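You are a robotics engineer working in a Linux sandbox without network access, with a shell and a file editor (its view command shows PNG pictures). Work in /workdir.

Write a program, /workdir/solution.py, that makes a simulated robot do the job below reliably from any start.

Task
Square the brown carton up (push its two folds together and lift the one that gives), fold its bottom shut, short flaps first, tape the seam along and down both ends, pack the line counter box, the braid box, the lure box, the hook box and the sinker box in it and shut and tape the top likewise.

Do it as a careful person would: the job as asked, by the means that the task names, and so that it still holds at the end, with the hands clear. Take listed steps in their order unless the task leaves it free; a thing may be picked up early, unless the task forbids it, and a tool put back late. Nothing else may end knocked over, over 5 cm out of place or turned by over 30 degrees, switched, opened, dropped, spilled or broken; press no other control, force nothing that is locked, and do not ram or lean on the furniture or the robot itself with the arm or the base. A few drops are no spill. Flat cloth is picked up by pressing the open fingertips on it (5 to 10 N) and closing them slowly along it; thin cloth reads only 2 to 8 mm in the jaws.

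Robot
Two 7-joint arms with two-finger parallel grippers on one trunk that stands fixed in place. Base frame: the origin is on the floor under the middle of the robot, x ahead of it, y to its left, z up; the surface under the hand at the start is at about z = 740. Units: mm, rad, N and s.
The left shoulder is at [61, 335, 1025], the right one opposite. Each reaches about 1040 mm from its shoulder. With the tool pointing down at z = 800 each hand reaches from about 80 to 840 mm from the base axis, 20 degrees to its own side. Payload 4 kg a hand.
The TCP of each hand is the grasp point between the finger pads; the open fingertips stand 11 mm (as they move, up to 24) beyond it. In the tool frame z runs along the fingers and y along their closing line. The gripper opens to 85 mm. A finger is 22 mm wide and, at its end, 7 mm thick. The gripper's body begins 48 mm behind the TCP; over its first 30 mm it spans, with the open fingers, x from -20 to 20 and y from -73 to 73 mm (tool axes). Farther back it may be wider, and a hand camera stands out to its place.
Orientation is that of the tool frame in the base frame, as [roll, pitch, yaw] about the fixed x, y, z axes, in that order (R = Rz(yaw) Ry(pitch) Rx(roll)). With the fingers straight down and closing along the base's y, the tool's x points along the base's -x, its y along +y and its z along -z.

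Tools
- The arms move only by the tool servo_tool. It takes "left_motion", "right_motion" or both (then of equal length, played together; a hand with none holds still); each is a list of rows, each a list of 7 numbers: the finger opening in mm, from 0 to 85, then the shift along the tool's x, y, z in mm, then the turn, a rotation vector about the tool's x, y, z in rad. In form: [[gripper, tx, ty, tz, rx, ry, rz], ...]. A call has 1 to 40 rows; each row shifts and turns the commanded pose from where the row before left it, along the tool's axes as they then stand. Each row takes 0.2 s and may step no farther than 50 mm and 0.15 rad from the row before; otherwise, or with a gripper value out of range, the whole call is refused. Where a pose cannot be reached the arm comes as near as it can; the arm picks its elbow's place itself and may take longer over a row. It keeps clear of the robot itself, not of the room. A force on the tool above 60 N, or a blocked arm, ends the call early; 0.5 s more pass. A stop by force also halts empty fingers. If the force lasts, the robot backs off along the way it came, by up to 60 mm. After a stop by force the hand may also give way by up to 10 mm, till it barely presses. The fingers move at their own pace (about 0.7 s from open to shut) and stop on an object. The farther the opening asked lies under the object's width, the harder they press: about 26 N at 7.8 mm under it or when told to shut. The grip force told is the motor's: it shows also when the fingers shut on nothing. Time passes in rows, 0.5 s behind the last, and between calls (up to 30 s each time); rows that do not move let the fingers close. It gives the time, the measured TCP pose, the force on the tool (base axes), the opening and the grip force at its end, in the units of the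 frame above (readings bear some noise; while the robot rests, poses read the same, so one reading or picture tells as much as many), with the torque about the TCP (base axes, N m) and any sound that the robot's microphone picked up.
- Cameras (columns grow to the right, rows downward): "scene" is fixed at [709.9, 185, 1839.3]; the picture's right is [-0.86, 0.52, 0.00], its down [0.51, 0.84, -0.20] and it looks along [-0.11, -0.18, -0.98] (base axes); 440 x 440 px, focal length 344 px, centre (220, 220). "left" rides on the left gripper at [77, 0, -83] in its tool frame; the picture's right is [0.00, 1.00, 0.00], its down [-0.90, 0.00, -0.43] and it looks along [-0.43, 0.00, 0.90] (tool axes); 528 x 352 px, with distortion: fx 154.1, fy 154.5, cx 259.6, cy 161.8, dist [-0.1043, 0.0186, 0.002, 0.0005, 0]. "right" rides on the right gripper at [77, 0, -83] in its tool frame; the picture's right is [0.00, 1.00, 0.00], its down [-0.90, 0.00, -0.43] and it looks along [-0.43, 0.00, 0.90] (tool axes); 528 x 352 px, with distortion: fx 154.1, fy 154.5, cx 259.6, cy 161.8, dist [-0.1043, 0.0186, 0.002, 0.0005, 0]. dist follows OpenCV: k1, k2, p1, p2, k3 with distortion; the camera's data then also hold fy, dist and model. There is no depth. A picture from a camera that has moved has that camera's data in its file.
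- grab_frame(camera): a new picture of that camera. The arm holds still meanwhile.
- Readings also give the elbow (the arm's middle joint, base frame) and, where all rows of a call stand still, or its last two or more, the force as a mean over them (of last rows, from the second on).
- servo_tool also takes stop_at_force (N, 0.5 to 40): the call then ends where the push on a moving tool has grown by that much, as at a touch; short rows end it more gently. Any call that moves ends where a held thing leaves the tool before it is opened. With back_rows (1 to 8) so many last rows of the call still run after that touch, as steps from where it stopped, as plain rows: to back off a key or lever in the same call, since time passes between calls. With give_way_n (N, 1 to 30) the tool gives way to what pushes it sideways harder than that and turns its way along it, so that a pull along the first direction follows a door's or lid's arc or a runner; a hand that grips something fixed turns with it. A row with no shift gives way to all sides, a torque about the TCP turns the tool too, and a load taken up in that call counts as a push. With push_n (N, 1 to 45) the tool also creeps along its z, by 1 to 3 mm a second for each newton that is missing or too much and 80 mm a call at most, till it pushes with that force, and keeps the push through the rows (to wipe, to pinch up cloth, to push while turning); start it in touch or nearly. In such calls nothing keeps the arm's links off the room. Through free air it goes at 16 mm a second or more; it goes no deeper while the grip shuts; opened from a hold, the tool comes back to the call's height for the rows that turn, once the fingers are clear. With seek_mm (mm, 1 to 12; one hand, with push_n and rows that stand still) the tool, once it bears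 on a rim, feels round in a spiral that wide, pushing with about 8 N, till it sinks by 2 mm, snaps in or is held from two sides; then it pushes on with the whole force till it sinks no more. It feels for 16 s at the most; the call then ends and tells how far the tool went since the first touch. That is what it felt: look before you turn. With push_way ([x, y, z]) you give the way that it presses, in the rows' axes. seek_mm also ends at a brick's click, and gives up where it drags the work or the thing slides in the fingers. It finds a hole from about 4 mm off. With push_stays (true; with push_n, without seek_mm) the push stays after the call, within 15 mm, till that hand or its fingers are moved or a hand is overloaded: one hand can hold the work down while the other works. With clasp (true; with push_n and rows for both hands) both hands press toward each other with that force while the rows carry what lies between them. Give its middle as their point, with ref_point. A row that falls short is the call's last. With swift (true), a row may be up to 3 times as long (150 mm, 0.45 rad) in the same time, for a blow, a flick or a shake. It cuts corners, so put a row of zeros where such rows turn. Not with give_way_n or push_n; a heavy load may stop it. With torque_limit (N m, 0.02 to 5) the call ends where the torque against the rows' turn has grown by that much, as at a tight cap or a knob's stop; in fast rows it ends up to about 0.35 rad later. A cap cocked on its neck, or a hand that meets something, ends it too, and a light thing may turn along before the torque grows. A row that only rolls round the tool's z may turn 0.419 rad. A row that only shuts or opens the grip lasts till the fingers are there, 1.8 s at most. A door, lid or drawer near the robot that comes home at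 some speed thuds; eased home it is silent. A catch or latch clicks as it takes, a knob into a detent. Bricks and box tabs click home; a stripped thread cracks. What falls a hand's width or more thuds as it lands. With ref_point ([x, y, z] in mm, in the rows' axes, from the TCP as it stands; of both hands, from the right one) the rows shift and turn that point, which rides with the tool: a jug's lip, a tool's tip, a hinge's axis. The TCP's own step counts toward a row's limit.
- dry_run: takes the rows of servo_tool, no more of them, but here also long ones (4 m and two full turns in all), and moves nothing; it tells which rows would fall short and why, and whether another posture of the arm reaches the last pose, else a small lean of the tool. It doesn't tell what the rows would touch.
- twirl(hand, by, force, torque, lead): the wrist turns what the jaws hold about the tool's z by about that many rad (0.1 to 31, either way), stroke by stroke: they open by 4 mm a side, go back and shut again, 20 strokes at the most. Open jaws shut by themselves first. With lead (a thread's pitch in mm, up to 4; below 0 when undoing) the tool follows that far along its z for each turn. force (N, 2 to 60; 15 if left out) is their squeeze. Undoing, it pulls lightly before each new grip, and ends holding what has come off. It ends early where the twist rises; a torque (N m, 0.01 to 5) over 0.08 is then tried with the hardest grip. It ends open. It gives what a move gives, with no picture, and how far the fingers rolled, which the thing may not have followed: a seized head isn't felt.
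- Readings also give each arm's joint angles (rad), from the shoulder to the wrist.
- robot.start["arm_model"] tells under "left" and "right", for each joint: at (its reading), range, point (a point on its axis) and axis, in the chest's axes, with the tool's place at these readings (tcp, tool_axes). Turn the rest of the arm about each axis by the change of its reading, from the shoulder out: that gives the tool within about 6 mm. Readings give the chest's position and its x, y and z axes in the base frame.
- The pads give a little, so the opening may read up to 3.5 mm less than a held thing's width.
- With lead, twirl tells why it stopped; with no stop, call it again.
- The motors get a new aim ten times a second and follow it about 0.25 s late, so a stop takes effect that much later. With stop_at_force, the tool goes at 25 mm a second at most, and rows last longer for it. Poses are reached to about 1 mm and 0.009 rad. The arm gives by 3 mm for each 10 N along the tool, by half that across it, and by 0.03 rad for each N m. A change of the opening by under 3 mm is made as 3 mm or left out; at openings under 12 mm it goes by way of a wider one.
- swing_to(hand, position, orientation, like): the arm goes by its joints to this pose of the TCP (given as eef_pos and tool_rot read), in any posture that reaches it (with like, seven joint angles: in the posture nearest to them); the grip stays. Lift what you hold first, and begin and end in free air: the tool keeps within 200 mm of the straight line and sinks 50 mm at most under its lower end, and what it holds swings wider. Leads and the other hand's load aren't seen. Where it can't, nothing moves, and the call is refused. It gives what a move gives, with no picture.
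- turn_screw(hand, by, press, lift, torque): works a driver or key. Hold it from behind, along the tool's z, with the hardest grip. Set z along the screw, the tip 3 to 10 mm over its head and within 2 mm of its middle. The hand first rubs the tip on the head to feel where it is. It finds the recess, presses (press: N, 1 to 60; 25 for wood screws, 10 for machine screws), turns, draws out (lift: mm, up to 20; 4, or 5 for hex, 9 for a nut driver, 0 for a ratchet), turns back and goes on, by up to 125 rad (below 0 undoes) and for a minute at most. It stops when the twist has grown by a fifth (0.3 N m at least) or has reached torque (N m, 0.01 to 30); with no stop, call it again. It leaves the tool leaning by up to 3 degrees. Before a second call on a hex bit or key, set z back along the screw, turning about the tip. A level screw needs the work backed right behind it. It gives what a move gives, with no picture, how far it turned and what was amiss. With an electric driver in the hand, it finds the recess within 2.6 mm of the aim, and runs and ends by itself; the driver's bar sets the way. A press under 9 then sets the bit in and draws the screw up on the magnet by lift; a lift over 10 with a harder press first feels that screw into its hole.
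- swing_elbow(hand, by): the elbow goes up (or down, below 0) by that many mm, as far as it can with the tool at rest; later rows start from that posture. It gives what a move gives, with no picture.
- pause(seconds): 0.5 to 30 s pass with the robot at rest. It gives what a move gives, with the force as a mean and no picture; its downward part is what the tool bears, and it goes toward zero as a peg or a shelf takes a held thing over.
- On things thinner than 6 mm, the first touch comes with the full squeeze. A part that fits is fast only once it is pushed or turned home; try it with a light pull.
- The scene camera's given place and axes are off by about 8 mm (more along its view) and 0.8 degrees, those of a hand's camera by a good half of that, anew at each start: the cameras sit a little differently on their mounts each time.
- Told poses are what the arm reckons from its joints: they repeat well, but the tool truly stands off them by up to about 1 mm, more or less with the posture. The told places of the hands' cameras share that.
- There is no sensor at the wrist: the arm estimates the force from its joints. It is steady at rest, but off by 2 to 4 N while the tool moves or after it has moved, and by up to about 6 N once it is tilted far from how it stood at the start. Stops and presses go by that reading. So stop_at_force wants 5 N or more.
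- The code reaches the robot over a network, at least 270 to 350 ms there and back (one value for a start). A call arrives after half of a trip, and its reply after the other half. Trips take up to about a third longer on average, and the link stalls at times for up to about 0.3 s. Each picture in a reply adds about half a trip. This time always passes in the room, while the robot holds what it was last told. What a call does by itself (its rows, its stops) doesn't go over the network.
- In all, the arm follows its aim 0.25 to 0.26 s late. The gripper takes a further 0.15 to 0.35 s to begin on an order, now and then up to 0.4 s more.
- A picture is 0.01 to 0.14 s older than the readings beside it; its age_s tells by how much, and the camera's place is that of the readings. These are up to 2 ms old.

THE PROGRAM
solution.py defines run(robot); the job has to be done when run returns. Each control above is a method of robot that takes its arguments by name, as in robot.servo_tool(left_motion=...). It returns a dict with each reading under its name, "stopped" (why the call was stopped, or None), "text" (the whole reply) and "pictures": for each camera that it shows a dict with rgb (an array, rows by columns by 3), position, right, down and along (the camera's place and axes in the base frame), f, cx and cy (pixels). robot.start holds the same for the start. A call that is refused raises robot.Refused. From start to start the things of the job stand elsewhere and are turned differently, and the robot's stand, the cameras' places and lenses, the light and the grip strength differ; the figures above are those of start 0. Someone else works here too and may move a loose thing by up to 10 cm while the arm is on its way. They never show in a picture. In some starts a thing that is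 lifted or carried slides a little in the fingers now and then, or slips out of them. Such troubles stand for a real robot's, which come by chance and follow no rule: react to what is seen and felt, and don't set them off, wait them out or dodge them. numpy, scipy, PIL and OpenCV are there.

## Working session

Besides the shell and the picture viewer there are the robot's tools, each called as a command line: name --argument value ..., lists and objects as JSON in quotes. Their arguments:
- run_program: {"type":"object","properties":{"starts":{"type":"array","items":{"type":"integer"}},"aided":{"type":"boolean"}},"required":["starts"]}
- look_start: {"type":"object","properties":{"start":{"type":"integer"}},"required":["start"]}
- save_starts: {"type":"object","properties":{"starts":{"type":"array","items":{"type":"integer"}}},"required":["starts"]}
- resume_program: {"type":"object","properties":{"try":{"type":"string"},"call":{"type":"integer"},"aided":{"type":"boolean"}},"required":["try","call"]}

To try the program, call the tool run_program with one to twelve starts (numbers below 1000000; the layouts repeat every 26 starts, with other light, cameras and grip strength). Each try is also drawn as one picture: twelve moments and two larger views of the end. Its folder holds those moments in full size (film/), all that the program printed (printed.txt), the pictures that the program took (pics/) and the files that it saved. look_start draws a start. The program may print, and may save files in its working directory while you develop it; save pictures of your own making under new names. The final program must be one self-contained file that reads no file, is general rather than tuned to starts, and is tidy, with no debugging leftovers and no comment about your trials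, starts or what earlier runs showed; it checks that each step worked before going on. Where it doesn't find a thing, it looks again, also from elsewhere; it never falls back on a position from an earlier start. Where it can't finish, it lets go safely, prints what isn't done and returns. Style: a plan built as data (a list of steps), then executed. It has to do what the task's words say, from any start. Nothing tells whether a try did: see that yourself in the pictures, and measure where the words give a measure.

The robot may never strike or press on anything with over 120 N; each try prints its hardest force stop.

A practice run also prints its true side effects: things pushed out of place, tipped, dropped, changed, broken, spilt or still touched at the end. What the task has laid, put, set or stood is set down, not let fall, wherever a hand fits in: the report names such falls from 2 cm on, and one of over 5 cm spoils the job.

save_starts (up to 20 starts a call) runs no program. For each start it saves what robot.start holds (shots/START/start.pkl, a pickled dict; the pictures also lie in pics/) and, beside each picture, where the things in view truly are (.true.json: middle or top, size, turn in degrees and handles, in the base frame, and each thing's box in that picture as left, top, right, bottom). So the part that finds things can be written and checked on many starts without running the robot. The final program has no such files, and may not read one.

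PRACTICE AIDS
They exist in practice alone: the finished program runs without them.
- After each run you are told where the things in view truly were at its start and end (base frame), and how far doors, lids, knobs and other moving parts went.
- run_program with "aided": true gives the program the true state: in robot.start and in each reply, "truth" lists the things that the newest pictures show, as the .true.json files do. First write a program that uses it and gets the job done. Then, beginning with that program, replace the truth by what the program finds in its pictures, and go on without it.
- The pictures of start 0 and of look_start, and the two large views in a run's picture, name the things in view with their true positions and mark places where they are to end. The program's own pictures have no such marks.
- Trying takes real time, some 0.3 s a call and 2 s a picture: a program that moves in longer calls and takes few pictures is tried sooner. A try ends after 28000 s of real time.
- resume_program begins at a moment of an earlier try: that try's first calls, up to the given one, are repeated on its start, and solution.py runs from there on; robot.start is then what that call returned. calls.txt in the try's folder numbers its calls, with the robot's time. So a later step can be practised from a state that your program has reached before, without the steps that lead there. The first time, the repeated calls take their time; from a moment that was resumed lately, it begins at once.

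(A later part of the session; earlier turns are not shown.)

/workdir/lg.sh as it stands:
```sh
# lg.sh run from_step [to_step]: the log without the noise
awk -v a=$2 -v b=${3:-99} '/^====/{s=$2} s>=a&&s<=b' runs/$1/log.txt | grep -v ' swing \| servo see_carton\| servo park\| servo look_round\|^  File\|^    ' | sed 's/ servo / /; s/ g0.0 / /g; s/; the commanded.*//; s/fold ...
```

View /workdir/runs/068_start554/film.png

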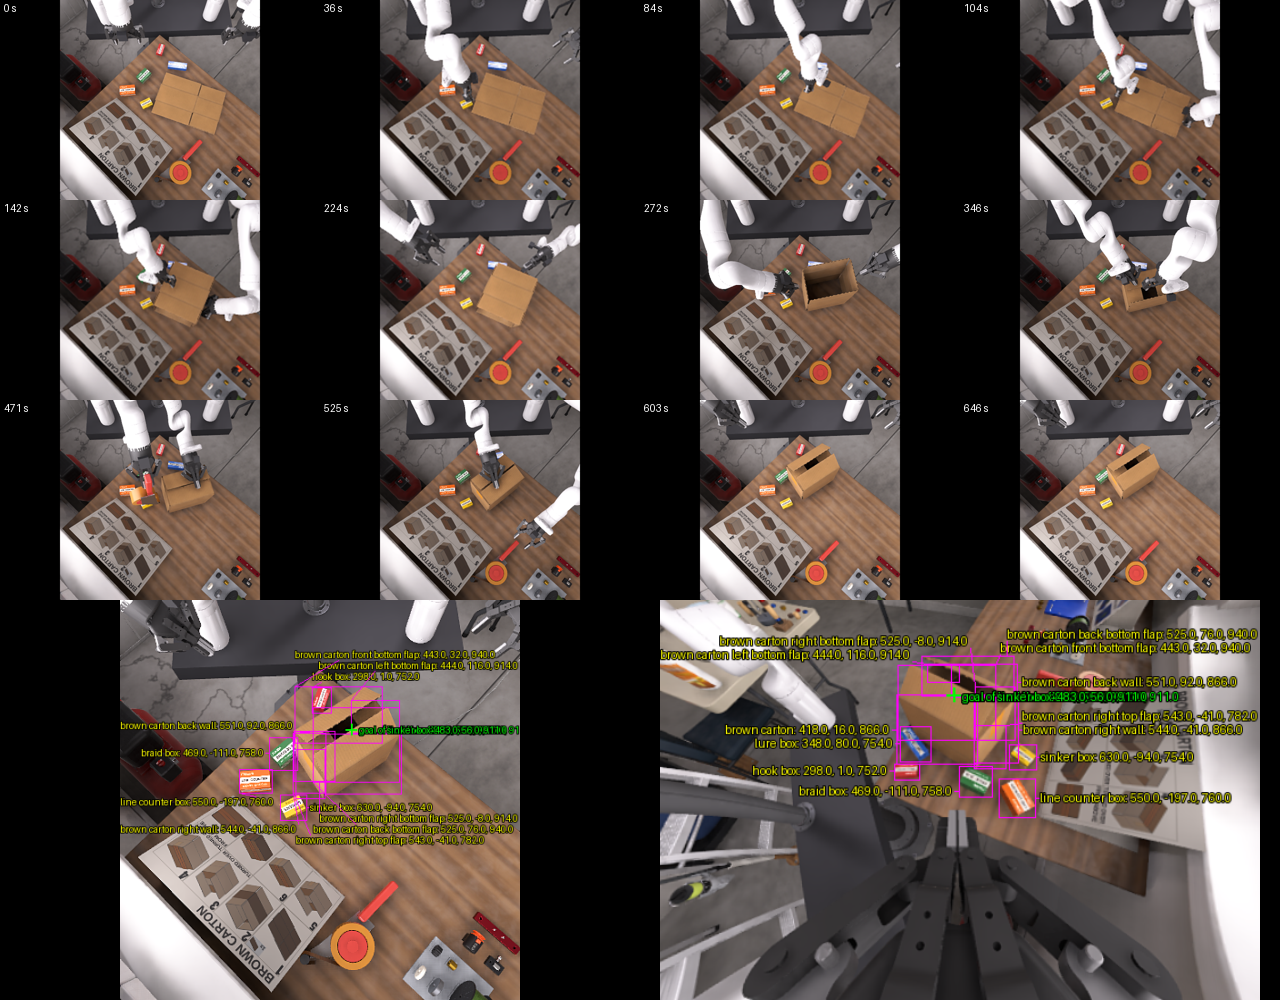

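```bash
cd /workdir && W=200 bash lg.sh 068_start554 7 | head -50; W=200 bash lg.sh 068_start550 16 16 | head -60; cat lk.py; cat dev/shim.py
```

```text
==== 7 tape the bottom
  SEE carton #21  3s a0.70  589 119 104 | 88 89 52 87 51 err [-0.3 -0.7  0. ] | 0 1 -1 -2 -1 tilt 0 
167 438s hold_flaps R 584 159 1004 F 0 2 -1  
168 441s hold_flaps R 585 160 935 F 2 -0 7  
  SEE carton #22  2s a0.59  584 119 104 | 88 81 84 83 90 err [-0.2 -0.5  0.3] | -0 -9 -0 -7 0 tilt 0 BAD
173 452s approach L 852 183 842 F 0 -1 2 g60.5  
  SEE tape gun #23  0s a64 70 [ 889.   140.2  312.2] err [ 4.9 -0.3  0.   0.2  0. ]
176 454s lift_gun L 880 151 808 F -0 1 2 g60.5  
177 456s lift_gun L 908 118 774 F -1 1 0 g60.5  
178 459s lift_gun L 908 119 774 F 0 -2 3 g22.0  
  SEE held #24 tape gun [-2.  -0.2  1.  -1.8 -0.  -0.7] 74 64 None
180 465s lift_gun L 841 192 925 F -1 0 -3 g22.0  
182 471s run_tape L 624 -65 1098 F -1 1 -1 g22.0  
  SEE carton #25  1s a0.54  584 120 104 | 87 80 84 85 90 err [ 1.  -0.3 -0.1] | -0 -10 -1 -5 0 tilt 0 BAD
  SEE held #26 tape gun None 32 2 None
187 482s run_tape L 600 21 1142 F 0 -8 11 g26.8   heard: rip, rip
188 484s run_tape R 448 128 959 F 2 0 -1   heard: snap
189 494s run_tape L 529 326 1077 F -0 0 -2 g22.0  
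190 496s run_tape R 580 56 954 F -3 -1 2  
191 499s run_tape R 582 58 945 F -0 -3 26  
  SEE carton #27  2s a0.60  549 71 128 | 87 79 85 84 79 err [-0.3 -0.1  0.3] | -1 -10 0 -6 1 tilt 0 BAD
195 507s run_tape L 448 295 1071 F 3 3 1 g22.0   left hand out of reach, approached as far as the arm can: row 16 (row 16: joint 4 at its end (1 is at the shou
  TROUBLE Trouble('a move ended early (out of reach)') ['f', 'tape_seam', 'run_tape', 'roll', 'move']
197 513s lay_gun_down L 839 182 921 F 0 -0 -4 g22.4  
  SEE held #28 tape gun None 23 16 None
199 518s lay_gun_down L 903 111 790 F -2 3 11 g22.0  
200 520s lay_gun_down L 904 109 790 F -0 1 2 g22.0  STOP 3 stopped in row 3 (left hand): the force on the tool changed 
201 523s let_go L 904 109 789 F -0 -1 3 g60.7  
202 525s lay_gun_down L 847 176 854 F 0 0 0 g60.7  
  SEE tape gun #29  0s a65 62 [891.5 122.2 -48.9] err [ 5.2  0.1  0.   0.1  0. ]
205 530s withdraw L 804 224 903 F 1 -1 2 g60.7  
208 538s withdraw R 509 39 967 F 3 2 1  
  SEE carton #30  17s a0.67  485 54 122 | 88 89 52 87 53 err [-0.4 -1.  -0.1] | 0 0 -1 -2 -1 tilt 0 
  SEE carton #31  3s a0.69  485 54 122 | 88 88 52 87 52 err [-0.2 -0.9  0. ] | 0 -0 -1 -1 -1 tilt 0 
224 581s hold_flaps R 440 -226 1236 F 1 -1 -1  
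  TROUBLE NoWay('the right arm finds no way to [  467.    90.  1004.]') ['f', 'tape_seam', 'hold_flaps', 'travel']
225 588s withdraw L 338 404 1142 F 1 1 1 g60.7  
228 594s withdraw R 420 -279 1294 F -0 -0 -4  
  SEE carton #32  8s a0.68  486 54 122 | 88 88 52 87 52 err [-0.5 -1.3  0.1] | 0 -1 -1 -2 -1 tilt 0 
  SEE carton #33  3s a0.68  486 54 122 | 88 88 52 87 52 err [-0.6 -1.3  0.1] | 0 -0 -1 -2 -1 tilt 0 
244 622s hold_flaps R 375 -244 1239 F -1 -2 -4  
  TROUBLE NoWay('the right arm finds no way to [  467.    90.  1005.]') ['f', 'tape_seam', 'hold_flaps', 'travel']
245 629s withdraw L 338 404 1142 F -2 1 0 g60.7  
248 636s withdraw R 355 -295 1296 F 1 0 -3  
  SEE carton #34  8s a0.68  485 54 122 | 88 88 52 87 52 err [-0.6 -1.2  0.1] | 0 -0 -1 -1 -1 tilt 0 
Traceback (most recent call last):
<run_path>.Trouble: not done

==== 16 tape the top
  SEE carton #91  3s a0.64  626 113 97 | 93 88 52 87 52 err [ 1.5  0.3 -0. ] | 0 -1 -1 -1 -1 tilt 0 
502 1159s hold_flaps R 625 153 930 F -1 -2 2  
503 1162s hold_flaps R 626 154 860 F -3 -4 11  
  SEE carton #92  2s a0.72  626 114 97 | 92 90 86 91 89 err [ 2.1  0.2 -0.1] | -0 0 0 1 -1 tilt 0 
508 1170s approach L 829 280 838 F 0 -1 1 g59.9  
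  SEE tape gun #93  0s a64 63 [865.6 236.1 -48. ] err [ 4.5  0.7  0.  -1.   0. ]
511 1173s lift_gun L 858 248 804 F 1 -1 2 g59.9  
512 1175s lift_gun L 888 216 770 F 0 -0 1 g59.9  
513 1178s lift_gun L 888 216 771 F 2 -0 0 g24.0  
  SEE held #94 tape gun [-1.6  0.8  3.5 -2.2 -0.4 -0.9] 77 56 None
515 1184s lift_gun L 821 289 922 F 1 -1 -3 g21.9  
517 1190s run_tape L 648 -73 1020 F 2 -4 -4 g21.9  
  SEE carton #95  1s a0.70  626 114 97 | 92 91 86 92 89 err [ 2.1  0.3 -0.1] | -0 1 1 2 -1 tilt 0 
  SEE held #96 tape gun None 35 0 None
522 1201s run_tape L 634 11 1064 F -0 -13 9 g24.3  
523 1203s run_tape R 493 137 885 F 0 -3 3  
524 1211s run_tape L 597 326 1000 F 2 -1 -2 g21.9  
525 1214s run_tape R 615 51 879 F -4 -2 2  
526 1216s run_tape R 618 52 869 F -1 -5 27  
  SEE carton #97  2s a0.53  552 142 117 | 90 91 82 92 86 err [-2.2 -0.5  0. ] | -3 2 1 3 39 tilt 0 BAD
530 1226s run_tape L 468 364 995 F 6 0 0 g21.9   left hand out of reach, approached as far as the arm can: row 24 (row 24: joint 4 at its end (1 is at the shou
  TROUBLE Trouble('a move ended early (out of reach)') ['f', 'tape_seam', 'run_tape', 'roll', 'move']
532 1231s lay_gun_down L 811 277 912 F 2 -1 -2 g21.9  
  SEE held #98 tape gun None 27 18 None
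534 1236s lay_gun_down L 876 211 791 F -4 3 26 g21.9  
535 1237s lay_gun_down L 878 210 791 F -0 -1 2 g21.9  STOP 3 stopped in row 3 (left hand): the force on the tool changed 
536 1241s let_go L 878 210 791 F 1 -2 2 g60.5  
537 1243s lay_gun_down L 821 276 855 F -0 -2 -0 g60.5  
  SEE tape gun #99  0s a63 59 [865.2 225.5 -49.3] err [ 4.   0.8  0.  -0.3  0. ]
540 1248s withdraw L 778 323 904 F 1 -2 1 g60.5  
543 1256s withdraw R 542 42 892 F -2 -1 2  
  SEE carton #100  7s a0.67  519 148 104 | 93 88 51 88 46 err [ 1.5 -0.5 -0.2] | 0 -1 -2 -1 -0 tilt 0 
  SEE carton #101  3s a0.67  518 148 104 | 93 88 51 88 46 err [ 1.3 -0.3 -0.2] | 0 -1 -2 -1 0 tilt 0 
562 1294s hold_flaps R 515 188 936 F -2 -2 0  
563 1298s hold_flaps R 516 188 860 F -3 -5 13  
  SEE carton #102  2s a0.70  517 148 104 | 92 89 85 92 90 err [ 1.9  0.8 -0.2] | -0 -1 1 2 -1 tilt 0 
570 1309s approach L 829 268 841 F 0 -2 2 g60.5  
  SEE tape gun #103  0s a65 59 [865.4 225.5 -49.3] err [ 4.2  0.9  0.  -0.3  0. ]
573 1311s lift_gun L 857 236 807 F 1 -2 1 g60.5  
574 1314s lift_gun L 885 202 775 F 2 -2 1 g60.5  
575 1317s lift_gun L 885 202 775 F 4 -2 1 g21.9  
  SEE held #104 tape gun [-2.9  1.6  0.4 -2.  -0.1 -0.3] 76 60 None
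577 1323s lift_gun L 820 279 925 F -1 -1 -5 g21.9  
579 1328s run_tape L 558 -35 1025 F 1 -2 -2 g21.9  
  SEE carton #105  1s a0.66  517 148 104 | 92 91 85 93 90 err [ 1.7  0.6  0. ] | -0 1 0 3 -1 tilt 0 
  SEE held #106 tape gun [-0.9  1.   0.2 -1.8  0.2  0.1] 64 48 None
584 1339s run_tape L 535 57 1058 F 0 -3 1 g21.9   heard: rip, snap, rip, rip, rip
585 1341s run_tape R 380 154 883 F -2 -0 1   heard: rip
586 1349s run_tape L 460 357 1008 F 1 -3 4 g21.9   heard: rip, rip, rip, rip, rip
587 1352s run_tape R 514 85 878 F -3 -2 2  
588 1354s run_tape R 514 85 860 F -5 -5 12  
  SEE carton #107  1s a0.46  517 150 103 | 92 91 86 95 89 err [ 0.3 -0.3  0.2] | -1 1 -4 5 -2 tilt 0 
592 1364s run_tape L 453 396 946 F -0 3 -3 g21.9   heard: rip, rip, rip, snap, rip
593 1366s run_tape L 457 376 961 F -0 3 -1 g21.9   heard: snap
594 1368s run_tape L 452 400 1018 F 0 -2 -4 g21.9  
596 1374s lay_gun_down L 817 288 923 F -0 -2 -1 g21.9  
  SEE held #108 tape gun [-2.4  0.8  0.1 -1.7 -0.  -0.7] 78 50 None
598 1380s lay_gun_down L 882 218 783 F 0 -0 -2 g21.9  
599 1382s lay_gun_down L 884 216 775 F 3 -2 0 g21.9  
# lk.py run look[:cam]... : sheet of the pictures of looks
import sys,pickle,glob,cv2,numpy as np
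run=sys.argv[1]; D=pickle.load(open(f'runs/{run}/dev.pkl','rb')); P=sorted(glob.glob(f'runs/{run}/pics/*.png'))
n=max(v[1] for l in D['looks'] for v in l['views'])+1; P=P[-n:]
ims=[]
for a in sys.argv[2:]:
    k,_,c=a.partition(':')
    for cam,i,_ in D['looks'][int(k)]['views']:
        if not c or cam[0] in c:
            assert cam in P[i],(cam,P[i]); im=cv2.imread(P[i])
            if cam=='scene': im=cv2.resize(im[90:330,40:400],(528,352),interpolation=cv2.INTER_CUBIC)
            cv2.putText(im,f'{k}{cam[0]}',(4,16),0,0.6,(0,255,255),2); ims.append(im)
cols=2 if len(ims) in (2,4) else min(3,len(ims)); ims+=[ims[0]*0]*(-len(ims)%cols)
cv2.imwrite('v.png',np.vstack([np.hstack(ims[i:i+cols]) for i in range(0,len(ims),cols)]))

# ================= dev shim
import pickle, base64, time, traceback
np.set_printoptions(precision=1, suppress=True, linewidth=200, sign=' ')
FIRST, LAST, STATE, OVERRIDE = 0, 99, None, False
class Dev: log=None; truth={}; calls=0; pics=0; looks=[]; step=-1; states={}; t=0; worst={}
def LOG(*a): print(*a, file=Dev.log, flush=True)
def I(v): return ' '.join('%.0f' % x for x in np.ravel(v))
class Proxy:
    def __init__(s, r):
        s._r=r; s.Refused=r.Refused; s.start=dict(r.start)
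        if 'left_eef_pos' not in s.start: s.start=dict(r.pause(seconds=0.5)); Dev.calls+=1
        for k in START0: s.start.setdefault(k, START0[k])
        if STATE: s.start['pictures']={c:dict(rgb=np.full((20,20,3),99,np.uint8)) for c in MOUNT_SPREAD}
    def __getattr__(s, n):
        f=getattr(s._r, n)
        def g(**k):
            Dev.calls+=1
            try: r=f(**k)
            except s.Refused as e:
                Dev.calls-=1; LOG(Dev.calls, n, 'REFUSED', str(e)[:60], I(k.get('position',[])), I(100*np.array(k.get('like',[])))); raise
            if n=='grab_frame':
                r['pictures'][k['camera']]['number']=Dev.pics; Dev.pics+=1
                Dev.truth.update({t['name'].replace('brown carton ',''): t for t in r.get('truth', [])})
            elif n=='dry_run':
                if 'would fall short: row' in r['text']: LOG(Dev.calls,'dry', re.search(r'would fall short: (.{0,70})', r['text']).group(1))
            else:
                Dev.t=r['time_s']; hs=[h for h in HANDS if h+'_motion' in k or k.get('hand')==h] or HANDS
                fr=traceback.extract_stack(); who=[x for x in fr if x.name not in ('g','go','move','grip','travel','glide','swing','wait','stand_by','roll','squeeze')][-1]
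                x=[l for l in r['text'].split('\n') if 'heard' in l or 'out of reach' in l]
                LOG(Dev.calls, '%.0fs'%r['time_s'], n[:5], who.name, *['%s %s F %s g%.1f'%(h[0].upper(), I(r[h+'_eef_pos']), I(r[h+'_force']), r[h+'_grip_width'])+(' q[%s]'%I(100*np.array(r[h+'_joint angles']))) for h in hs], ('LIKE '+I(100*(np.array(r[k['hand']+'_joint angles'])-k['like']))+' elbow %.0f'%Dev.job.arms.chain[k['hand']].forward(k['like'])[1][3,2]) if n=='swing_to' and np.abs(np.array(r[k['hand']+'_joint angles'])-k['like']).max()>0.25 else '', ('STOP %d '%len(k.get(hs[0]+'_motion',[]))+r['stopped'][:60]) if r['stopped'] else '', *[l[:110] for l in x])
            return r
        return g
def model_points(al):
    a = np.radians(al); w = vec(-np.cos(a), 0, np.sin(a)); o = vec(np.sin(a), 0, np.cos(a)); P = {}
    for nm, c, h in (('front', vec(110, 0, -2), 51), ('back', vec(110, 0, 2) + 150 * w, 51), ('right', 75 * w - 2 * o, 47), ('left', vec(220, 0, 0) + 75 * w + 2 * o, 47)):
        P[nm + ' bottom flap'] = c + h * Y; P[nm + ' top flap'] = c - h * Y
    P['right wall'] = vec(0, 0, 0); P['back wall'] = 150 * w; P['left wall'] = 150 * w + 220 * X
    return P, w
def true_carton(c):
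    t=Dev.truth; al=[t[k]['now'] if k!='back wall' else 180-t[k]['now'] for k in t if k.endswith('wall')]
    al=al[0] if al else getattr(Dev,'al',90); Dev.al=al
    P,w=model_points(al); ks=[k for k in P if k in t]
    if len(ks)<3: return None
    A,B=np.array([P[k] for k in ks]),np.array([t[k]['pivot'] for k in ks])
    u,sv,vt=np.linalg.svd((B-B.mean(0)).T@(A-A.mean(0))); R=u@np.diag([1,1,np.linalg.det(u@vt)])@vt
    if sv[1]<500: return None
    F=pose(B.mean(0)-R@A.mean(0),R); s=c.state.copy()
    if c.lying:
        M=F@pose((35,0,0)); s[[0,1,3,6]]=M[0,3],M[1,3],yaw_of(M),al
        return s, np.degrees(np.arccos(min(1,R[2,2])))
    K=F@pose(P['left wall']/2); x=K[:3,0]*np.sign(K[:3,0]@c.place()[:3,0]); W=upright(*K[:3,3],np.degrees(np.arctan2(x[1],x[0])))
    d=W[:3,:3].T@R@w; d*=np.sign(d[1]); s[:7]=*W[:3,3],yaw_of(W),0,0,np.degrees(np.arctan2(d[1],d[0]))
    for k in ks:
        if k.endswith('flap'):
            p=apply(inverse(W),t[k]['pivot']); side=(0 if p[0]>0 else 2) if abs(p[0])>90 else (1 if p[1]>0 else 3)
            s[(7 if p[2]>0 else 11)+side]=t[k]['now']
    return s, np.degrees(np.arccos(min(1,abs(R[2,1]))))
def snapshot(job): return pickle.dumps({'v2':1}|{k:(v.__dict__ if isinstance(v,Thing) else {n:b.__dict__ for n,b in v.items()} if k=='boxes' else [b.name for b in v] if k=='packed' else {h:b.name for h,b in v.items()} if k=='held' else v) for k,v in job.__dict__.items() if k not in ('robot','arms')})
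def restore(job, data):
    d=pickle.loads(data); job.carton.__dict__.update(d.pop('carton')); job.gun.__dict__.update(d.pop('gun'))
    g=job.gun
    if not d.pop('v2',0) and not g.attitude:
        if np.allclose(g.anchor,np.eye(4)): g.put(Thing.place(g))
        else: g.hold(Thing.place(g))
    for n,b in d.pop('boxes').items(): job.boxes[n].__dict__.update({k:v for k,v in b.items() if k!='paint'})
    all_={t.name:t for t in (job.carton,job.gun,*job.boxes.values())}
    job.packed=[all_[n] for n in d.pop('packed')]; job.held={h:all_[n] for h,n in d.pop('held').items()}; job.__dict__.update(d)
_take,_sc,_sight,_glimpse,_inside=Job.take,Job.sight_carton,Job.sight,Job.glimpse,see_inside
def take(job,*cameras,**kw):
    Dev.truth={}; n=Dev.pics; V=_take(job,*cameras,**kw); arms=job.arms.body('left')+job.arms.body('right')
    for i,v in enumerate(V): v.meta=(v.camera,n+i,arms)
    Dev.looks.append(dict(kind='take',step=Dev.step,views=[v.meta for v in V],job=snapshot(job),truth=dict(Dev.truth),gain=kw.get('gain',1))); Dev.last=V
    return V
def sight_carton(job,views,unknown):
    c=job.carton; rec=Dev.looks[-1]; rec.update(kind='carton',unknown=unknown); t0=time.process_time(); ok=_sc(job,views,unknown); t=true_carton(c)
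    msg='  SEE carton #%d %s %.0fs a%.2f  %s | %s'%(len(Dev.looks)-1,'' if ok else 'FAIL',time.process_time()-t0,agreement(c,views)[0],I(c.state[[0,1,3]]),I(c.state[6:11]))
    if t:
        rec['true']=t[0]; e=c.state-t[0]; e[:2]=e[:2]@turn(Z,c.state[3])[:2,:2]; big=max(np.abs(e[:2]).max()/5,abs(e[3])/2.5,abs(e[6])/5,np.abs(e[7:11]).max()/9)
        msg+=' err %s | %s tilt %.0f %s'%(e[[0,1,3]],I(e[6:11]),t[1],'BAD' if big>1 else '')
        if OVERRIDE and (big>1 or not ok): c.state[:]=t[0]; ok=True; print('bad carton look',len(Dev.looks)-1,'step',Dev.step)
    LOG(msg); return ok
def thing_error(b):
    t=Dev.truth.get(b.name,Dev.truth.get('red '+b.name))
    if t and isinstance(b,Gun): return np.r_[(apply(b.place(),[(-125,-30,0)])[0]-t['handles'][0])@b.place()[:3,:3],(b.state[3]-t['yaw']+180)%360-180,t['tilt']]
    if not t or not isinstance(b,Box): return None
    M=b.place(); return np.r_[(M[:3,3]-t['centre'])@M[:3,:3],(yaw_of(M)-t['yaw']+90)%180-90,t.get('tilt',0)]
def sight(job,thing,views):
    Dev.looks[-1].update(kind='thing',name=thing.name); t0=time.process_time(); ok=_sight(job,thing,views); e=thing_error(thing)
    LOG('  SEE %s #%d %s %.0fs a%s %s'%(thing.name+(' att%d'%thing.attitude if thing.fallen or thing.attitude else ''),len(Dev.looks)-1,'' if ok else 'FAIL',time.process_time()-t0,I(100*np.array(agreement(thing,views,job.things(thing,*job.packed)))),thing.state[[0,1,3]]),'' if e is None else 'err %s'%e)
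    if OVERRIDE and e is not None and (not ok or np.abs(e[[0,1,3]]).max()>5):
        t=Dev.truth[thing.name]; thing.put(upright(*t['centre'],t['yaw'])); ok=True; print('bad box look',len(Dev.looks)-1)
    return ok
def glimpse(job,hand):
    r=_glimpse(job,hand); th=job.held[hand]; Dev.looks[-1].update(kind='held',hand=hand); t=Dev.truth.get(th.name)
    LOG('  SEE held #%d'%(len(Dev.looks)-1),th.name,r,I(100*np.array(agreement(th,Dev.last))),t and apply(inverse(job.arms.pose(hand)@job.grasp[hand]),t['centre']))
    return r
def see_inside(job,box,hand):
    r=_inside(job,box,hand); Dev.looks[-1].update(kind='inside',name=box.name); e=thing_error(box)
    LOG('  SEE inside #%d'%(len(Dev.looks)-1),box.name,r,I(100*np.array(agreement(box,Dev.last,job.carton.blocks()))),'at',I(apply(inverse(job.carton.middle()),box.place()[:3,3])),'%.0f'%((box.state[3]-job.carton.state[3]+90)%180-90),'err',e)
    return r
Job.take,Job.sight_carton,Job.sight,Job.glimpse=take,sight_carton,sight,glimpse
def after_step(job):
    if Dev.step==0:
        Dev.truth={k:v for l in Dev.looks for k,v in l['truth'].items()}; t=true_carton(job.carton)
        LOG('  mounts',*[np.round(m,1) for m in job.mounts.values()]); LOG('  gun',job.gun.state[[0,1,3]])
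        if t: LOG('  flat err',(job.carton.state-t[0])[[0,1,3]],*[(b.name[:2],None if thing_error(b) is None else thing_error(b)[[0,1,3]]) for b in job.boxes.values()])
def extra(job): pass
def logged(step):
    def f(*a):
        try: return step(*a)
        except Exception as e: LOG('  TROUBLE',repr(e),[x.name for x in traceback.extract_tb(e.__traceback__)]); raise
    return f
def run(robot):
    Dev.log=open('log.txt','w'); job=Job(Proxy(robot)); Dev.job=job
    if STATE:
        st=pickle.loads(base64.b64decode(STATE)); restore(job,st['job']); job.arms.opening=st['opening']; job.arms.aim=st['aim']; job.arms.load=st['load']; job.first_glimpse=getattr(job,'first_glimpse',{}); Dev.calls+=st['calls']
        job.arms.chain={h:Chain(st['model'],h) for h in HANDS}; model=st['model']
    else: model={k:job.robot.start[k] for k in START0}
    try:
        for Dev.step,(name,step,*details) in list(enumerate(PLAN))[FIRST:LAST+1]:
            LOG('==== %d %s'%(Dev.step,name))
            if not carry_out(job,name,logged(step),*details): raise Trouble('not done')
            after_step(job)
            Dev.states[Dev.step+1]=dict(job=snapshot(job),opening=dict(job.arms.opening),aim=dict(job.arms.aim),load=dict(job.arms.load),calls=Dev.calls,model=model)
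        extra(job); print('done',Dev.step)
    except Exception as e:
        print('FAILED step',Dev.step,repr(e)[:200]); LOG(traceback.format_exc())
    pickle.dump(dict(looks=Dev.looks,states=Dev.states),open('dev.pkl','wb'))
```

```bash
cd /workdir && python lk.py 068_start554 24 26 28 && cp v.png v1.png && python lk.py 068_start550 94 96 98 && python -c "
import cv2,numpy as np
cv2.imwrite('v.png',np.vstack([cv2.imread('v1.png'),cv2.imread('v.png')]))"; grep -h "SEE held.*tape gun" runs/06[678]*/log.txt | awk '{print $0}' | cut -c1-90 | sort -k3 | head -0; for d in runs/06[78]*; do grep -H "SEE held.*tape gun" $d/log.txt | sed 's/runs.//; s/.log.txt: *SEE held//; s/tape gun//' ; done | awk '{ if ($0 ~ /None [0-9]/) print; else { s=$0; gsub(/[\[\]]/," ",s); n=split(s,a," "); if (a[3]*a[3]>20 || a[5]*a[5]>20 || a[8]*a[8]>6) print } }'
```

```text
067_start117 #96  [-4.8  2.4  0.1 -1.8  0.4 -1.4] 74 60 None
067_start522 #30  [-4.6 -1.5 -1.2 -1.7  0.1 -0.5] 73 46 None
067_start523 #99  [-1.3  0.4  4.5 -1.6 -0.2  0.6] 65 16 None
067_start525 #99  None 9 0 None
067_start525 #100  None 7 0 None
067_start525 #102  [ 0.5  0.8  5.7 -2.7  0.2 -0.5] 71 46 None
067_start531 #30  [-2.2 -0.7 -0.7 -1.5 -0.1  2.8] 74 31 None
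068_start541 #30  [-5.1  0.6  2.4 -1.4  0.4 -0.9] 72 47 None
068_start541 #96  [-5.7  0.8 -0.2 -1.4  0.   0.2] 72 60 None
068_start541 #100  [-5.8 -0.1  0.3 -1.5  0.   0.7] 72 60 None
068_start549 #92  [-4.7  0.6  0.8 -1.7 -0.1 -0.5] 72 60 None
068_start550 #96  None 35 0 None
068_start550 #98  None 27 18 None
068_start554 #26  None 32 2 None
068_start554 #28  None 23 16 None
```

View /workdir/v.png

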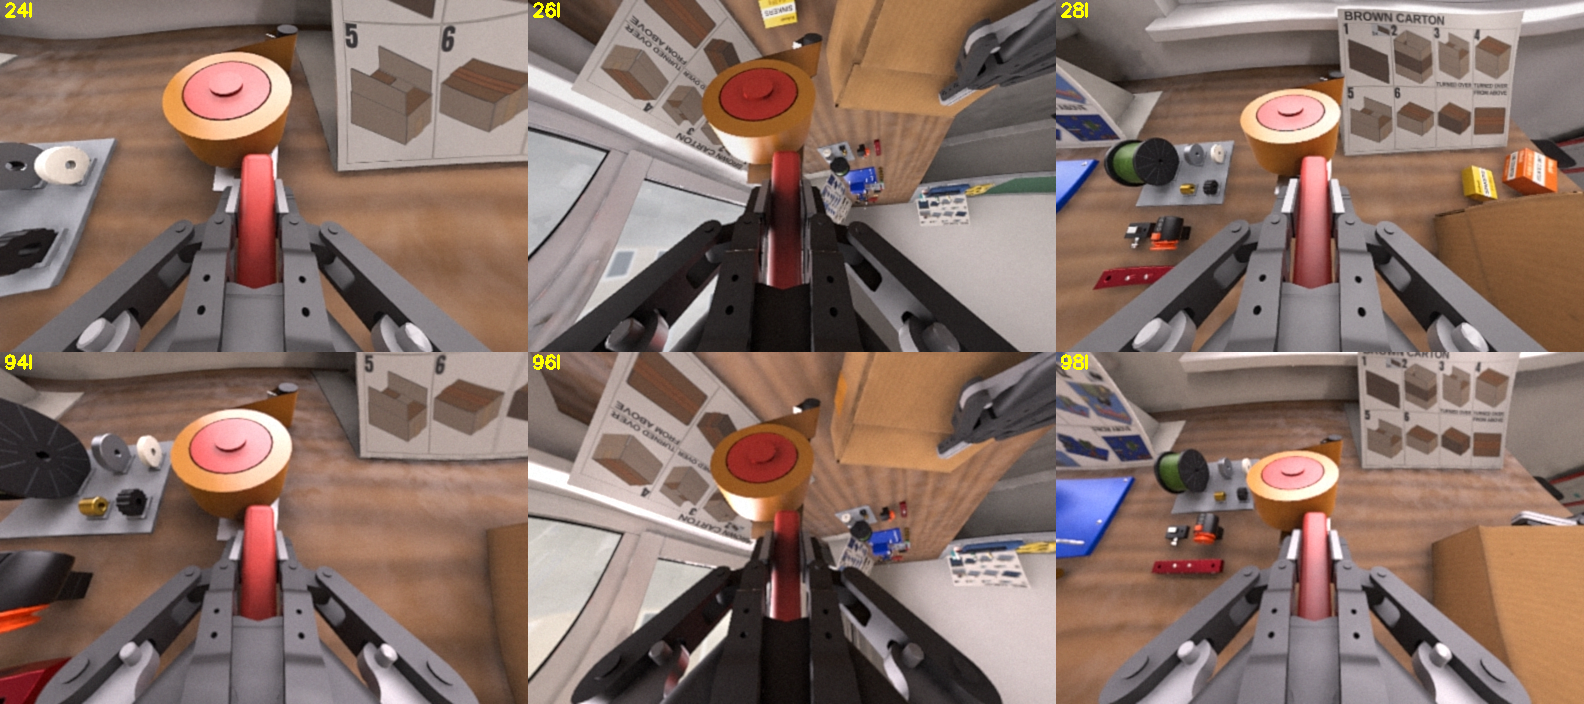

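```bash
cd /workdir && cat src/40_sight.py; cat rv.py | head -35; cat t_gun.py
```

```text
# ---------------------------------------------------------------- sight

MOUNT_SPREAD = {'scene': vec(6, 6, 12, 0.6, 0.6, 0.6), 'left': vec(3, 3, 5, 0.4, 0.4, 0.4),
                'right': vec(3, 3, 5, 0.4, 0.4, 0.4)}
EDGES = np.array([[np.roll((end, a, b), k) for end in (-1, 1)] for k in range(3) for a in (-1, 1) for b in (-1, 1)])
FACES = np.array([np.roll((a, b, side), k) for k in range(3) for side in (-1, 1)
                  for a in (-0.7, 0, 0.7) for b in (-0.7, 0, 0.7)])


def first_hit(origin, ways, blocks):
    """After how many lengths of each way a ray from the origin first meets a block."""
    first = np.full(len(ways), np.inf)
    for M, half in blocks:
        start, step = (origin - M[:3, 3]) @ M[:3, :3], 1 / (ways @ M[:3, :3] + 1e-12)
        a, b = (-half - start) * step, (half - start) * step
        near, far = np.minimum(a, b).max(1), np.maximum(a, b).min(1)
        first = np.where((near < far) & (near > 0), np.minimum(first, near), first)
    return first


def sample(image, pixels, how=cv2.INTER_LINEAR):
    """The image's values at pixels; 0 outside it."""
    flat = np.clip(pixels, -9, 9999).astype(np.float32).reshape(-1, 2)
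    padded = np.pad(flat, ((0, 256 - len(flat) % 256), (0, 0))).reshape(-1, 256, 2)
    values = cv2.remap(image, padded, None, how).reshape(padded.size // 2, -1)[:len(flat)]
    return values.reshape(pixels.shape[:-1] + image.shape[2:])


def blur(image, sigma):
    return cv2.GaussianBlur(image.astype(np.float32), (0, 0), sigma)


def colour_cast(picture):
    """The tint that the grey things of a picture have in common, as logarithms of red, green and blue."""
    logs = np.log(blur(picture['rgb'], 1.5) + 10).reshape(-1, 3)[::7]
    logs = logs[(logs.max(axis=1) < np.log(250)) & (logs.min(axis=1) > np.log(35))]
    tints, cast = logs - logs.mean(axis=1, keepdims=True), np.zeros(3)
    for reach in (0.15, 0.12, 0.1, 0.08, 0.06, 0.06):
        cast = np.average(tints, axis=0, weights=np.exp(-((tints - cast) ** 2).sum(axis=1) / reach ** 2))
    return cast


def wires(thing):
    """All edges of a thing as segments."""
    return np.concatenate([apply(M, EDGES * half) for M, half in thing.blocks()] + [thing.lines()])


class View:
    """One picture, with the camera's place and the parts that the arms hide."""

    def __init__(self, camera, picture, cast, mounts, arms):
        self.camera, self.mounts = camera, mounts
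        self.told = pose(picture['position'], frame(vec(*picture['along']), vec(*picture['right'])))
        self.focus = vec(picture['f'], picture.get('fy', picture['f']))
        self.centre = vec(picture['cx'], picture['cy']) - 0.5
        self.warp = vec(*picture.get('dist', (0,) * 5))
        self.rgb = blur(picture['rgb'], 0.6)
        red, green, blue = logs = (np.log(blur(self.rgb, 0.6) + 10) - cast).transpose(2, 0, 1)
        self.hue = np.degrees(np.arctan2(3 ** 0.5 * (green - blue), 2 * red - green - blue))
        self.vivid, self.warmth = np.ptp(logs, axis=0), red - blue
        tones = self.rgb @ np.float32([[0.33, 1.2, 0], [0.34, -1.2, 1.2], [0.33, 0, -1.2]])
        light = blur(tones[..., 0], 2)[..., None] + 25
        self.slopes = [cv2.Sobel(tones, -1, *way, scale=1 / 8) / light for way in ((1, 0), (0, 1))]
        rows, columns = np.mgrid[:len(red):4, :len(red[0]):4]
        depth = first_hit(self.place()[:3, 3], self.rays(np.dstack([columns, rows]) + 1.5).reshape(-1, 3), arms)
        depth = cv2.erode(np.minimum(depth, 9999).reshape(rows.shape).astype(np.float32), np.ones((3, 3)))
        self.free = np.pad(depth.repeat(4, 0).repeat(4, 1)[4:len(red) - 4, 4:len(red[0]) - 4], 4)
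        self.ridges = None

    def place(self):
        mount = self.mounts[self.camera]
        return self.told @ pose(mount[:3], from_rotvec(np.radians(mount[3:])))

    def bend(self, flat):
        k1, k2, p1, p2, k3 = self.warp
        x, y = flat[..., 0], flat[..., 1]
        r = x * x + y * y
        gain = 1 + r * (k1 + r * (k2 + r * k3)) + 2 * (p1 * y + p2 * x)
        return np.stack([x * gain + p2 * r, y * gain + p1 * r], axis=-1)

    def pixels(self, points):
        seen = apply(inverse(self.place()), points)
        flat = np.clip(seen[..., :2] / np.maximum(seen[..., 2:], 1), -4, 4)
        return self.centre + self.focus * self.bend(flat)

    def rays(self, pixels):
        flat = bent = (pixels - self.centre) / self.focus
        for _ in range(12):
            flat = flat + 0.7 * np.clip(bent - self.bend(flat), -0.3, 0.3)
        ways = np.concatenate([flat, np.ones_like(flat[..., :1])], axis=-1)
        return ways / np.linalg.norm(ways, axis=-1, keepdims=True) @ self.place()[:3, :3].T

    def shows(self, points, blocks=()):
        """Which points are in the picture and hidden neither by an arm nor by blocks."""
        eye = self.place()[:3, 3]
        ways = points - eye
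        before_arms = sample(self.free, self.pixels(points), cv2.INTER_NEAREST) > np.linalg.norm(ways, axis=-1)
        slim = [(M, half - 0.7) for M, half in blocks]
        return before_arms & (first_hit(eye, ways.reshape(-1, 3), slim) > 1).reshape(before_arms.shape)

    def painted(self, paint, label=0.0):
        """How well each pixel fits a colour, from 0 to 1; white counts as much as label says."""
        hue, spread, vivid, bright = paint
        off = (self.hue - hue + 180) % 360 - 180
        fits = np.clip(1.6 - np.abs(off) / spread, 0, 1) * np.clip(5 * self.vivid / vivid - 4, 0, 1)
        fits *= np.clip(3 * self.rgb.max(axis=2) / bright - 2, 0, 1)
        return np.maximum(fits, label * np.clip((self.rgb.min(axis=2) - 125) / 40, 0, 1)).astype(np.float32)

    def ridge_maps(self):
        """For eight directions, how much more an edge shows near each pixel than around it."""
        if self.ridges is None:
            steep = [np.linalg.norm(cos(a) * self.slopes[0] + sin(a) * self.slopes[1], axis=-1)
                     for a in np.arange(8) * 22.5]
            clear = [np.maximum(steep[k] - steep[k - 4], 0) for k in range(8)]
            clear = [value / (value + 0.05) for value in clear]
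            self.ridges = [blur(value, 1.2) - blur(value, 5) for value in clear]
        return self.ridges

    def edge_spots(self, thing, others=(), spacing=5):
        """Spots on the edges of a thing that should show, as numbers of segments and shares of their length."""
        eye, segments, blocks = self.place()[:3, 3], wires(thing), thing.blocks()
        wanted = []
        for M, half in blocks:
            sides = EDGES.mean(axis=1)
            facing = ((sides * apply(inverse(M), eye) > half) & (sides != 0)).sum(axis=1)
            wanted += list((facing == 1) | ((facing == 2) & (half.min() > 3)))
        wanted = np.r_[wanted, np.ones(len(segments) - len(wanted))] * (np.linalg.norm(np.diff(segments, axis=1)[:, 0], axis=1) > 6)
        length = np.linalg.norm(np.diff(self.pixels(segments), axis=1)[:, 0], axis=1)
        counts = (np.minimum(length / spacing + 0.5, 80 / spacing) * wanted).astype(int)
        number = np.repeat(np.arange(len(segments)), counts)
        share = np.concatenate([(np.arange(n) + 0.5) / n for n in counts])
        shown = self.shows(along(segments, number, share), blocks + list(others))
        return number[shown], share[shown]

    def normals(self, segments, number, share):
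        step = self.pixels(along(segments, number, share + 0.01)) - self.pixels(along(segments, number, share))
        return step[:, ::-1] * (1, -1) / (np.linalg.norm(step, axis=1, keepdims=True) + 1e-9)

    def colour_spots(self, thing, others=()):
        """Points that should show a thing's colour, and points just beside it that should not."""
        blocks, eye = thing.blocks(), self.place()[:3, 3]
        inside = np.concatenate([apply(M, FACES * half) for M, half in blocks])
        beside = outline([(M, half + 8) for M, half in blocks], 5)
        beside = beside[np.isinf(first_hit(eye, beside - eye, [(M, half + 5) for M, half in blocks]))]
        return inside[self.shows(inside, blocks + list(others))], beside[self.shows(beside, others)]

    def nearest_edges(self, pixels, normals, reach):
        """Along each normal: how far off the clearest edge within reach is, and how clear, from 0 to 1."""
        offsets = np.arange(-reach - 0.5, reach + 0.6, 0.5)
        spots = (pixels[:, None, None] + offsets[:, None, None] * normals[:, None, None]
                 + vec(-1.5, 0, 1.5)[:, None] * (normals[:, ::-1] * (1, -1))[:, None, None])
        steep = np.linalg.norm(sum(sample(slope, spots).mean(axis=2) * normals[:, k, None, None]
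                                   for k, slope in enumerate(self.slopes)), axis=-1)
        before, here, after = steep[:, :-2], steep[:, 1:-1], steep[:, 2:]
        clear = here ** 2 / (here ** 2 + 0.03 ** 2) * ((here >= before) & (here > after))
        peak = offsets[1:-1] + 0.25 * (after - before) / np.maximum(2 * here - before - after, 1e-9)
        best = np.arange(len(pixels)), np.argmax(clear * here ** 0.3 * np.exp(-(offsets[1:-1] / reach) ** 2), axis=1)
        return np.clip(peak[best], -reach, reach), clear[best]


def along(segments, number, share):
    return segments[number, 0] + share[:, None] * (segments[number, 1] - segments[number, 0])


def search(thing, views, span, step, turns, others=(), angle=3):
    """Shift a thing on a grid, and change one of its angles, to where its edges and its colour show best."""
    line = np.arange(-span, span + 0.1, step)
    grid = np.array([(x, y, 0) for x in line for y in line])
    shifts = (grid @ thing.anchor[:3, :3].T)[:, None]
    colours = [view.painted(thing.paint, thing.label) for view in views]
    first, best = thing.state.copy(), (-np.inf, None)
    for turned in turns:
        thing.state[angle] = first[angle] + turned
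        segments, marks = wires(thing), np.zeros(len(shifts))
        for view, colour in zip(views, colours):
            number, share = view.edge_spots(thing, others, 6)
            normals, points = view.normals(segments, number, share), along(segments, number, share)
            direction = np.round(np.degrees(np.arctan2(normals[:, 1], normals[:, 0])) / 22.5).astype(int) % 8
            pixels = view.pixels(points + shifts)
            marks += sum((sample(ridge, pixels[:, direction == k]) - 0.07).sum(axis=1) for k, ridge in enumerate(view.ridge_maps()))
            for weight, spots in zip(thing.colour_weights, view.colour_spots(thing, others)):
                marks += weight * sample(colour, view.pixels(spots + shifts)).sum(axis=1)
        if marks.max() > best[0]:
            best = marks.max(), thing.state + np.pad(grid[marks.argmax()], (0, len(first) - 3))
    thing.state = best[1]


def refine(things, views, others=(), reaches=(4, 3, 2, 1.5, 1.5), mounts=None):
    """Fit the states of things, and with mounts the cameras' too, to the edges in the pictures."""
    unknowns = [(thing.state, k, spread) for thing in things for k, spread in enumerate(thing.spread) if spread]
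    unknowns += [(mounts[name], k, spread) for name in mounts or () for k, spread in enumerate(MOUNT_SPREAD[name])]
    spreads = np.array([spread for _, _, spread in unknowns])
    expected = np.array([values[k] for values, k, _ in unknowns])
    expected[len(unknowns) - 6 * len(mounts or ()):] = 0
    for reach in reaches:
        sights, aims, weights = [], [], []
        for thing in things:
            segments = wires(thing)
            rest = list(others) + [part for other in things if other is not thing for part in other.blocks()]
            for view in views:
                spots = view.edge_spots(thing, rest)
                normals, pixels = view.normals(segments, *spots), view.pixels(along(segments, *spots))
                offsets, clear = view.nearest_edges(pixels, normals, reach)
                sights.append((thing, view, spots, normals))
                aims.append((pixels * normals).sum(axis=1) + offsets)
                weights.append(clear)

        def across():
            segments = {thing: wires(thing) for thing in things}
            return np.concatenate([(view.pixels(along(segments[thing], *spots)) * normals).sum(axis=1)
                                   for thing, view, spots, normals in sights])

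        now, slopes = across(), []
        for values, k, spread in unknowns:
            values[k] += 0.01 * spread
            slopes.append((across() - now) / 0.01)
            values[k] -= 0.01 * spread
        J, misses, step = np.array(slopes).T, np.concatenate(aims) - now, np.zeros(len(unknowns))
        strayed = (np.array([values[k] for values, k, _ in unknowns]) - expected) / spreads
        for _ in range(5):
            weight = np.concatenate(weights) / (1 + ((misses - J @ step) / (0.3 * reach)) ** 2)
            step = np.linalg.solve(J.T @ (J * weight[:, None]) + np.eye(len(step)), J.T @ (weight * misses) - strayed)
        for (values, k, spread), change in zip(unknowns, step):
            values[k] += change * spread


def agreement(thing, views, others=()):
    """The share of a thing's edges that the pictures bear out, and how much its colour stands out there."""
    segments, edges, colours = wires(thing), [np.zeros(6)], ([np.zeros(2)], [np.zeros(2)])
    for view in views:
        spots = view.edge_spots(thing, others)
        offsets, clear = view.nearest_edges(view.pixels(along(segments, *spots)), view.normals(segments, *spots), 2.5)
        edges.append(clear * np.exp(-offsets ** 2))
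        colour = view.painted(thing.paint, thing.label)
        for values, spots in zip(colours, view.colour_spots(thing, others)):
            values.append(sample(colour, view.pixels(spots)))
    return np.concatenate(edges).mean(), np.concatenate(colours[0]).mean() - np.concatenate(colours[1]).mean()


def patches(thing, views, others=()):
    """Places on the table at which the pictures show most of a thing's colour, the likeliest first."""
    x, y = np.mgrid[150:1250:6.0, -550:750:6.0]
    points = np.dstack([x, y, np.full_like(x, thing.state[2] + 8)])
    shown = [view.shows(points, others) & (np.hypot(x, y) < thing.farthest) for view in views]
    colour = sum(sample(view.painted(thing.paint), view.pixels(points)) * mask for view, mask in zip(views, shown))
    colour = colour / (sum(shown) + 0.5)
    heat = blur(colour, thing.breadth / 6) - blur(colour, thing.breadth / 2)
    heat *= distances(points.reshape(-1, 3) * (1, 1, 0) + TABLE * Z, others).reshape(x.shape) > 15
    peaks = (heat == cv2.dilate(heat, np.ones((9, 9)))) & (heat > max(0.01, 0.15 * heat.max()))
    return points[peaks][np.argsort(-heat[peaks])][:6, :2]


def find(thing, views, others=()):
    """Look for a thing all over the table; gives the agreement at the best place."""
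    first = thing.state.copy()
    best = (0, 0), first
    for patch in patches(thing, views, others):
        thing.state = np.r_[patch, first[2], 0, first[4:]]
        search(thing, views, 56, 8, thing.turns, others)
        search(thing, views, 9, 3, range(-6, 7, 2), others)
        refine([thing], views, others)
        marks = agreement(thing, views, others)
        if sum(marks) > sum(best[0]):
            best = marks, thing.state
        if marks[0] > 0.55 and marks[1] > 0.45:
            break
    thing.state = best[1]
    return best[0]


def best_attitude(thing, fit, bases):
    """Fit a thing that fell in each way in which it may lie on these heights; gives the agreement of the best."""
    first, fits = thing.state.copy(), []
    for attitude, base in itertools.product(range(thing.attitudes), bases):
        thing.state = first.copy()
        thing.lie(attitude, base)
        fits.append((fit(), attitude, base, thing.state))
    marks, attitude, base, thing.state = max(fits, key=lambda entry: 2 * entry[0][0] + entry[0][1])
    thing.lie(attitude, base)
    return marks


def border(view, carton, side, lengths, distances_off):
    """Where the wood of the table ends on one side of the flat carton: a frame whose y points off the wood."""
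    warmth, best = np.minimum(view.warmth, 0.4), (-1, None)
    off, lengthwise = np.arange(distances_off[0] - 20, distances_off[1] + 20, 2.0), np.arange(*lengths, 6.0)
    for yaw in range(35, 56):
        M = upright(*carton.state[:2], TABLE, yaw)
        points = apply(M, np.dstack([*np.meshgrid(lengthwise, side * off), np.zeros((len(off), len(lengthwise)))]))
        bare = distances(points.reshape(-1, 3), carton.blocks()).reshape(points.shape[:2]) > 12
        warm, shown = sample(warmth, view.pixels(points)), view.shows(points) & bare
        drop = sum(np.clip(warm[10 - k:-10 - k] - warm[10 + k:k - 10], -0.2, 0.2) for k in (2, 4, 8))
        shown = shown[2:-18] & shown[18:-2]
        marks = (drop * shown).sum(axis=1) / (shown.sum(axis=1) + 15)
        if marks.max() > best[0]:
            best = marks.max(), M @ upright(0, side * off[10 + marks.argmax()], 0, 90 - 90 * side)
    return best[1]
# replay of looks: job,views=load(run,k)
import sys,pickle,glob,json,cv2,numpy as np,types,functools
import lib,tools
from lib import *
np.set_printoptions(precision=1,suppress=True,linewidth=200)
_s=open('/workdir/dev/shim.py').read(); exec(_s[_s.index('def restore'):_s.index('_take,_sc')])
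@functools.lru_cache(99)
def data(run):
    run=sorted(glob.glob(f'/workdir/runs/{run}*'))[0]; D=pickle.load(open(run+'/dev.pkl','rb')); P=sorted(glob.glob(run+'/pics/*.png'),key=lambda p:int(p.split('/')[-1].split('_')[0]))
    return D,P[-(max(v[1] for l in D['looks'] for v in l['views'])+1):]
def load(run,k):
    D,P=data(run); l=D['looks'][k]; job=Job(types.SimpleNamespace(start=tools.start(0))); restore(job,l['job'])
    V=[]
    for cam,i,arms in l['views']:
        if len(arms)==14:
            old,arms=arms,[]
            for b in (old[:7],old[7:]):
                M=b[4][0]@pose((0,0,50)); half=apply(inverse(M),b[5][0][:3,3])[1]-4.5
                arms+=b[:4]+b[5:]+[block(M,(-20,20),(-72,72),(-85,-46))]+[block(M,(-20,20),(s*(half-12),s*72),(-46,-15)) for s in (1,-1)]
        assert cam in P[i]; pic=tools.loadpic(P[i]); V.append(View(cam,dict(pic,rgb=pic['rgb']*float(l.get('gain',1))),job.casts[cam],job.mounts,arms)); V[-1].path=P[i]
    return job,V,l
def draw(v,things,others=(),k=2):
    im=cv2.resize(cv2.imread(v.path),None,fx=k,fy=k,interpolation=cv2.INTER_CUBIC)
    for t in things:
        for p in v.pixels(along(wires(t),*v.edge_spots(t,others,3))): cv2.circle(im,tuple(int(x) for x in (p+0.5)*k),1,(255,255,0),-1)
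    return im
def sheet(ims,cols=2,crop=None):
    if crop: ims=[im[crop[1]:crop[3],crop[0]:crop[2]] for im in ims]
    h,w=max(i.shape[0] for i in ims),max(i.shape[1] for i in ims); ims=[np.pad(i,((0,h-i.shape[0]),(0,w-i.shape[1]),(0,0))) for i in ims]; ims+=[ims[0]*0]*(-len(ims)%cols)
    cv2.imwrite('/workdir/v.png',np.vstack([np.hstack(ims[i:i+cols]) for i in range(0,len(ims),cols)]))
def set_arms(job,**qs):
    a=job.arms; a.told=dict(a.told)
    for h,(q,g) in qs.items():
        q=np.array(q)/100; M=a.chain[h].forward(q)[0]; a.aim[h]=M; a.opening[h]=g
        a.told.update({h+'_eef_pos':M[:3,3],h+'_tool_rot':Rotation.from_matrix(M[:3,:3]).as_euler('xyz'),h+'_joint angles':q,h+'_grip_width':g})
from rv import *
import os,time
from multiprocessing import Pool
if os.environ.get('NOHUB'): Gun.coloured=Thing.coloured
def one(a):
    run,k=a; job,V,l=load(run,k); b=job.gun; t=l['truth']['red tape gun']; b.fallen=False; ok=job.sight(b,V); M=b.place()
    return run,k,b.name,ok,np.r_[((apply(M,Gun.HANDLE)-t['handles'][0])@M[:3,:3])[:2],(yaw_of(M)-t['yaw']+180)%360-180],np.array(agreement(b,V,job.things(b,*job.packed)))*100,len(V)
jobs=[(r,k) for r in sorted(os.listdir('runs')) if r[:3] in sys.argv[1:] and os.path.exists('runs/'+r+'/dev.pkl') for k,l in enumerate(data(r)[0]['looks']) if l['kind']=='thing' and 'gun' in l['name'] and 'red tape gun' in l['truth']]
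with Pool(2) as p: R=p.map(one,jobs)
A=np.array([r[4] for r in R]); m=np.median(A,0); A=np.abs(A-m); print(len(R),m,'median',np.median(A,0),'p90',np.percentile(A,90,0),'marks',np.percentile([r[5] for r in R],(0,5,50),0))
for r in R:
    if not r[3] or np.abs(r[4]-m).max()>4: print(*r)
```

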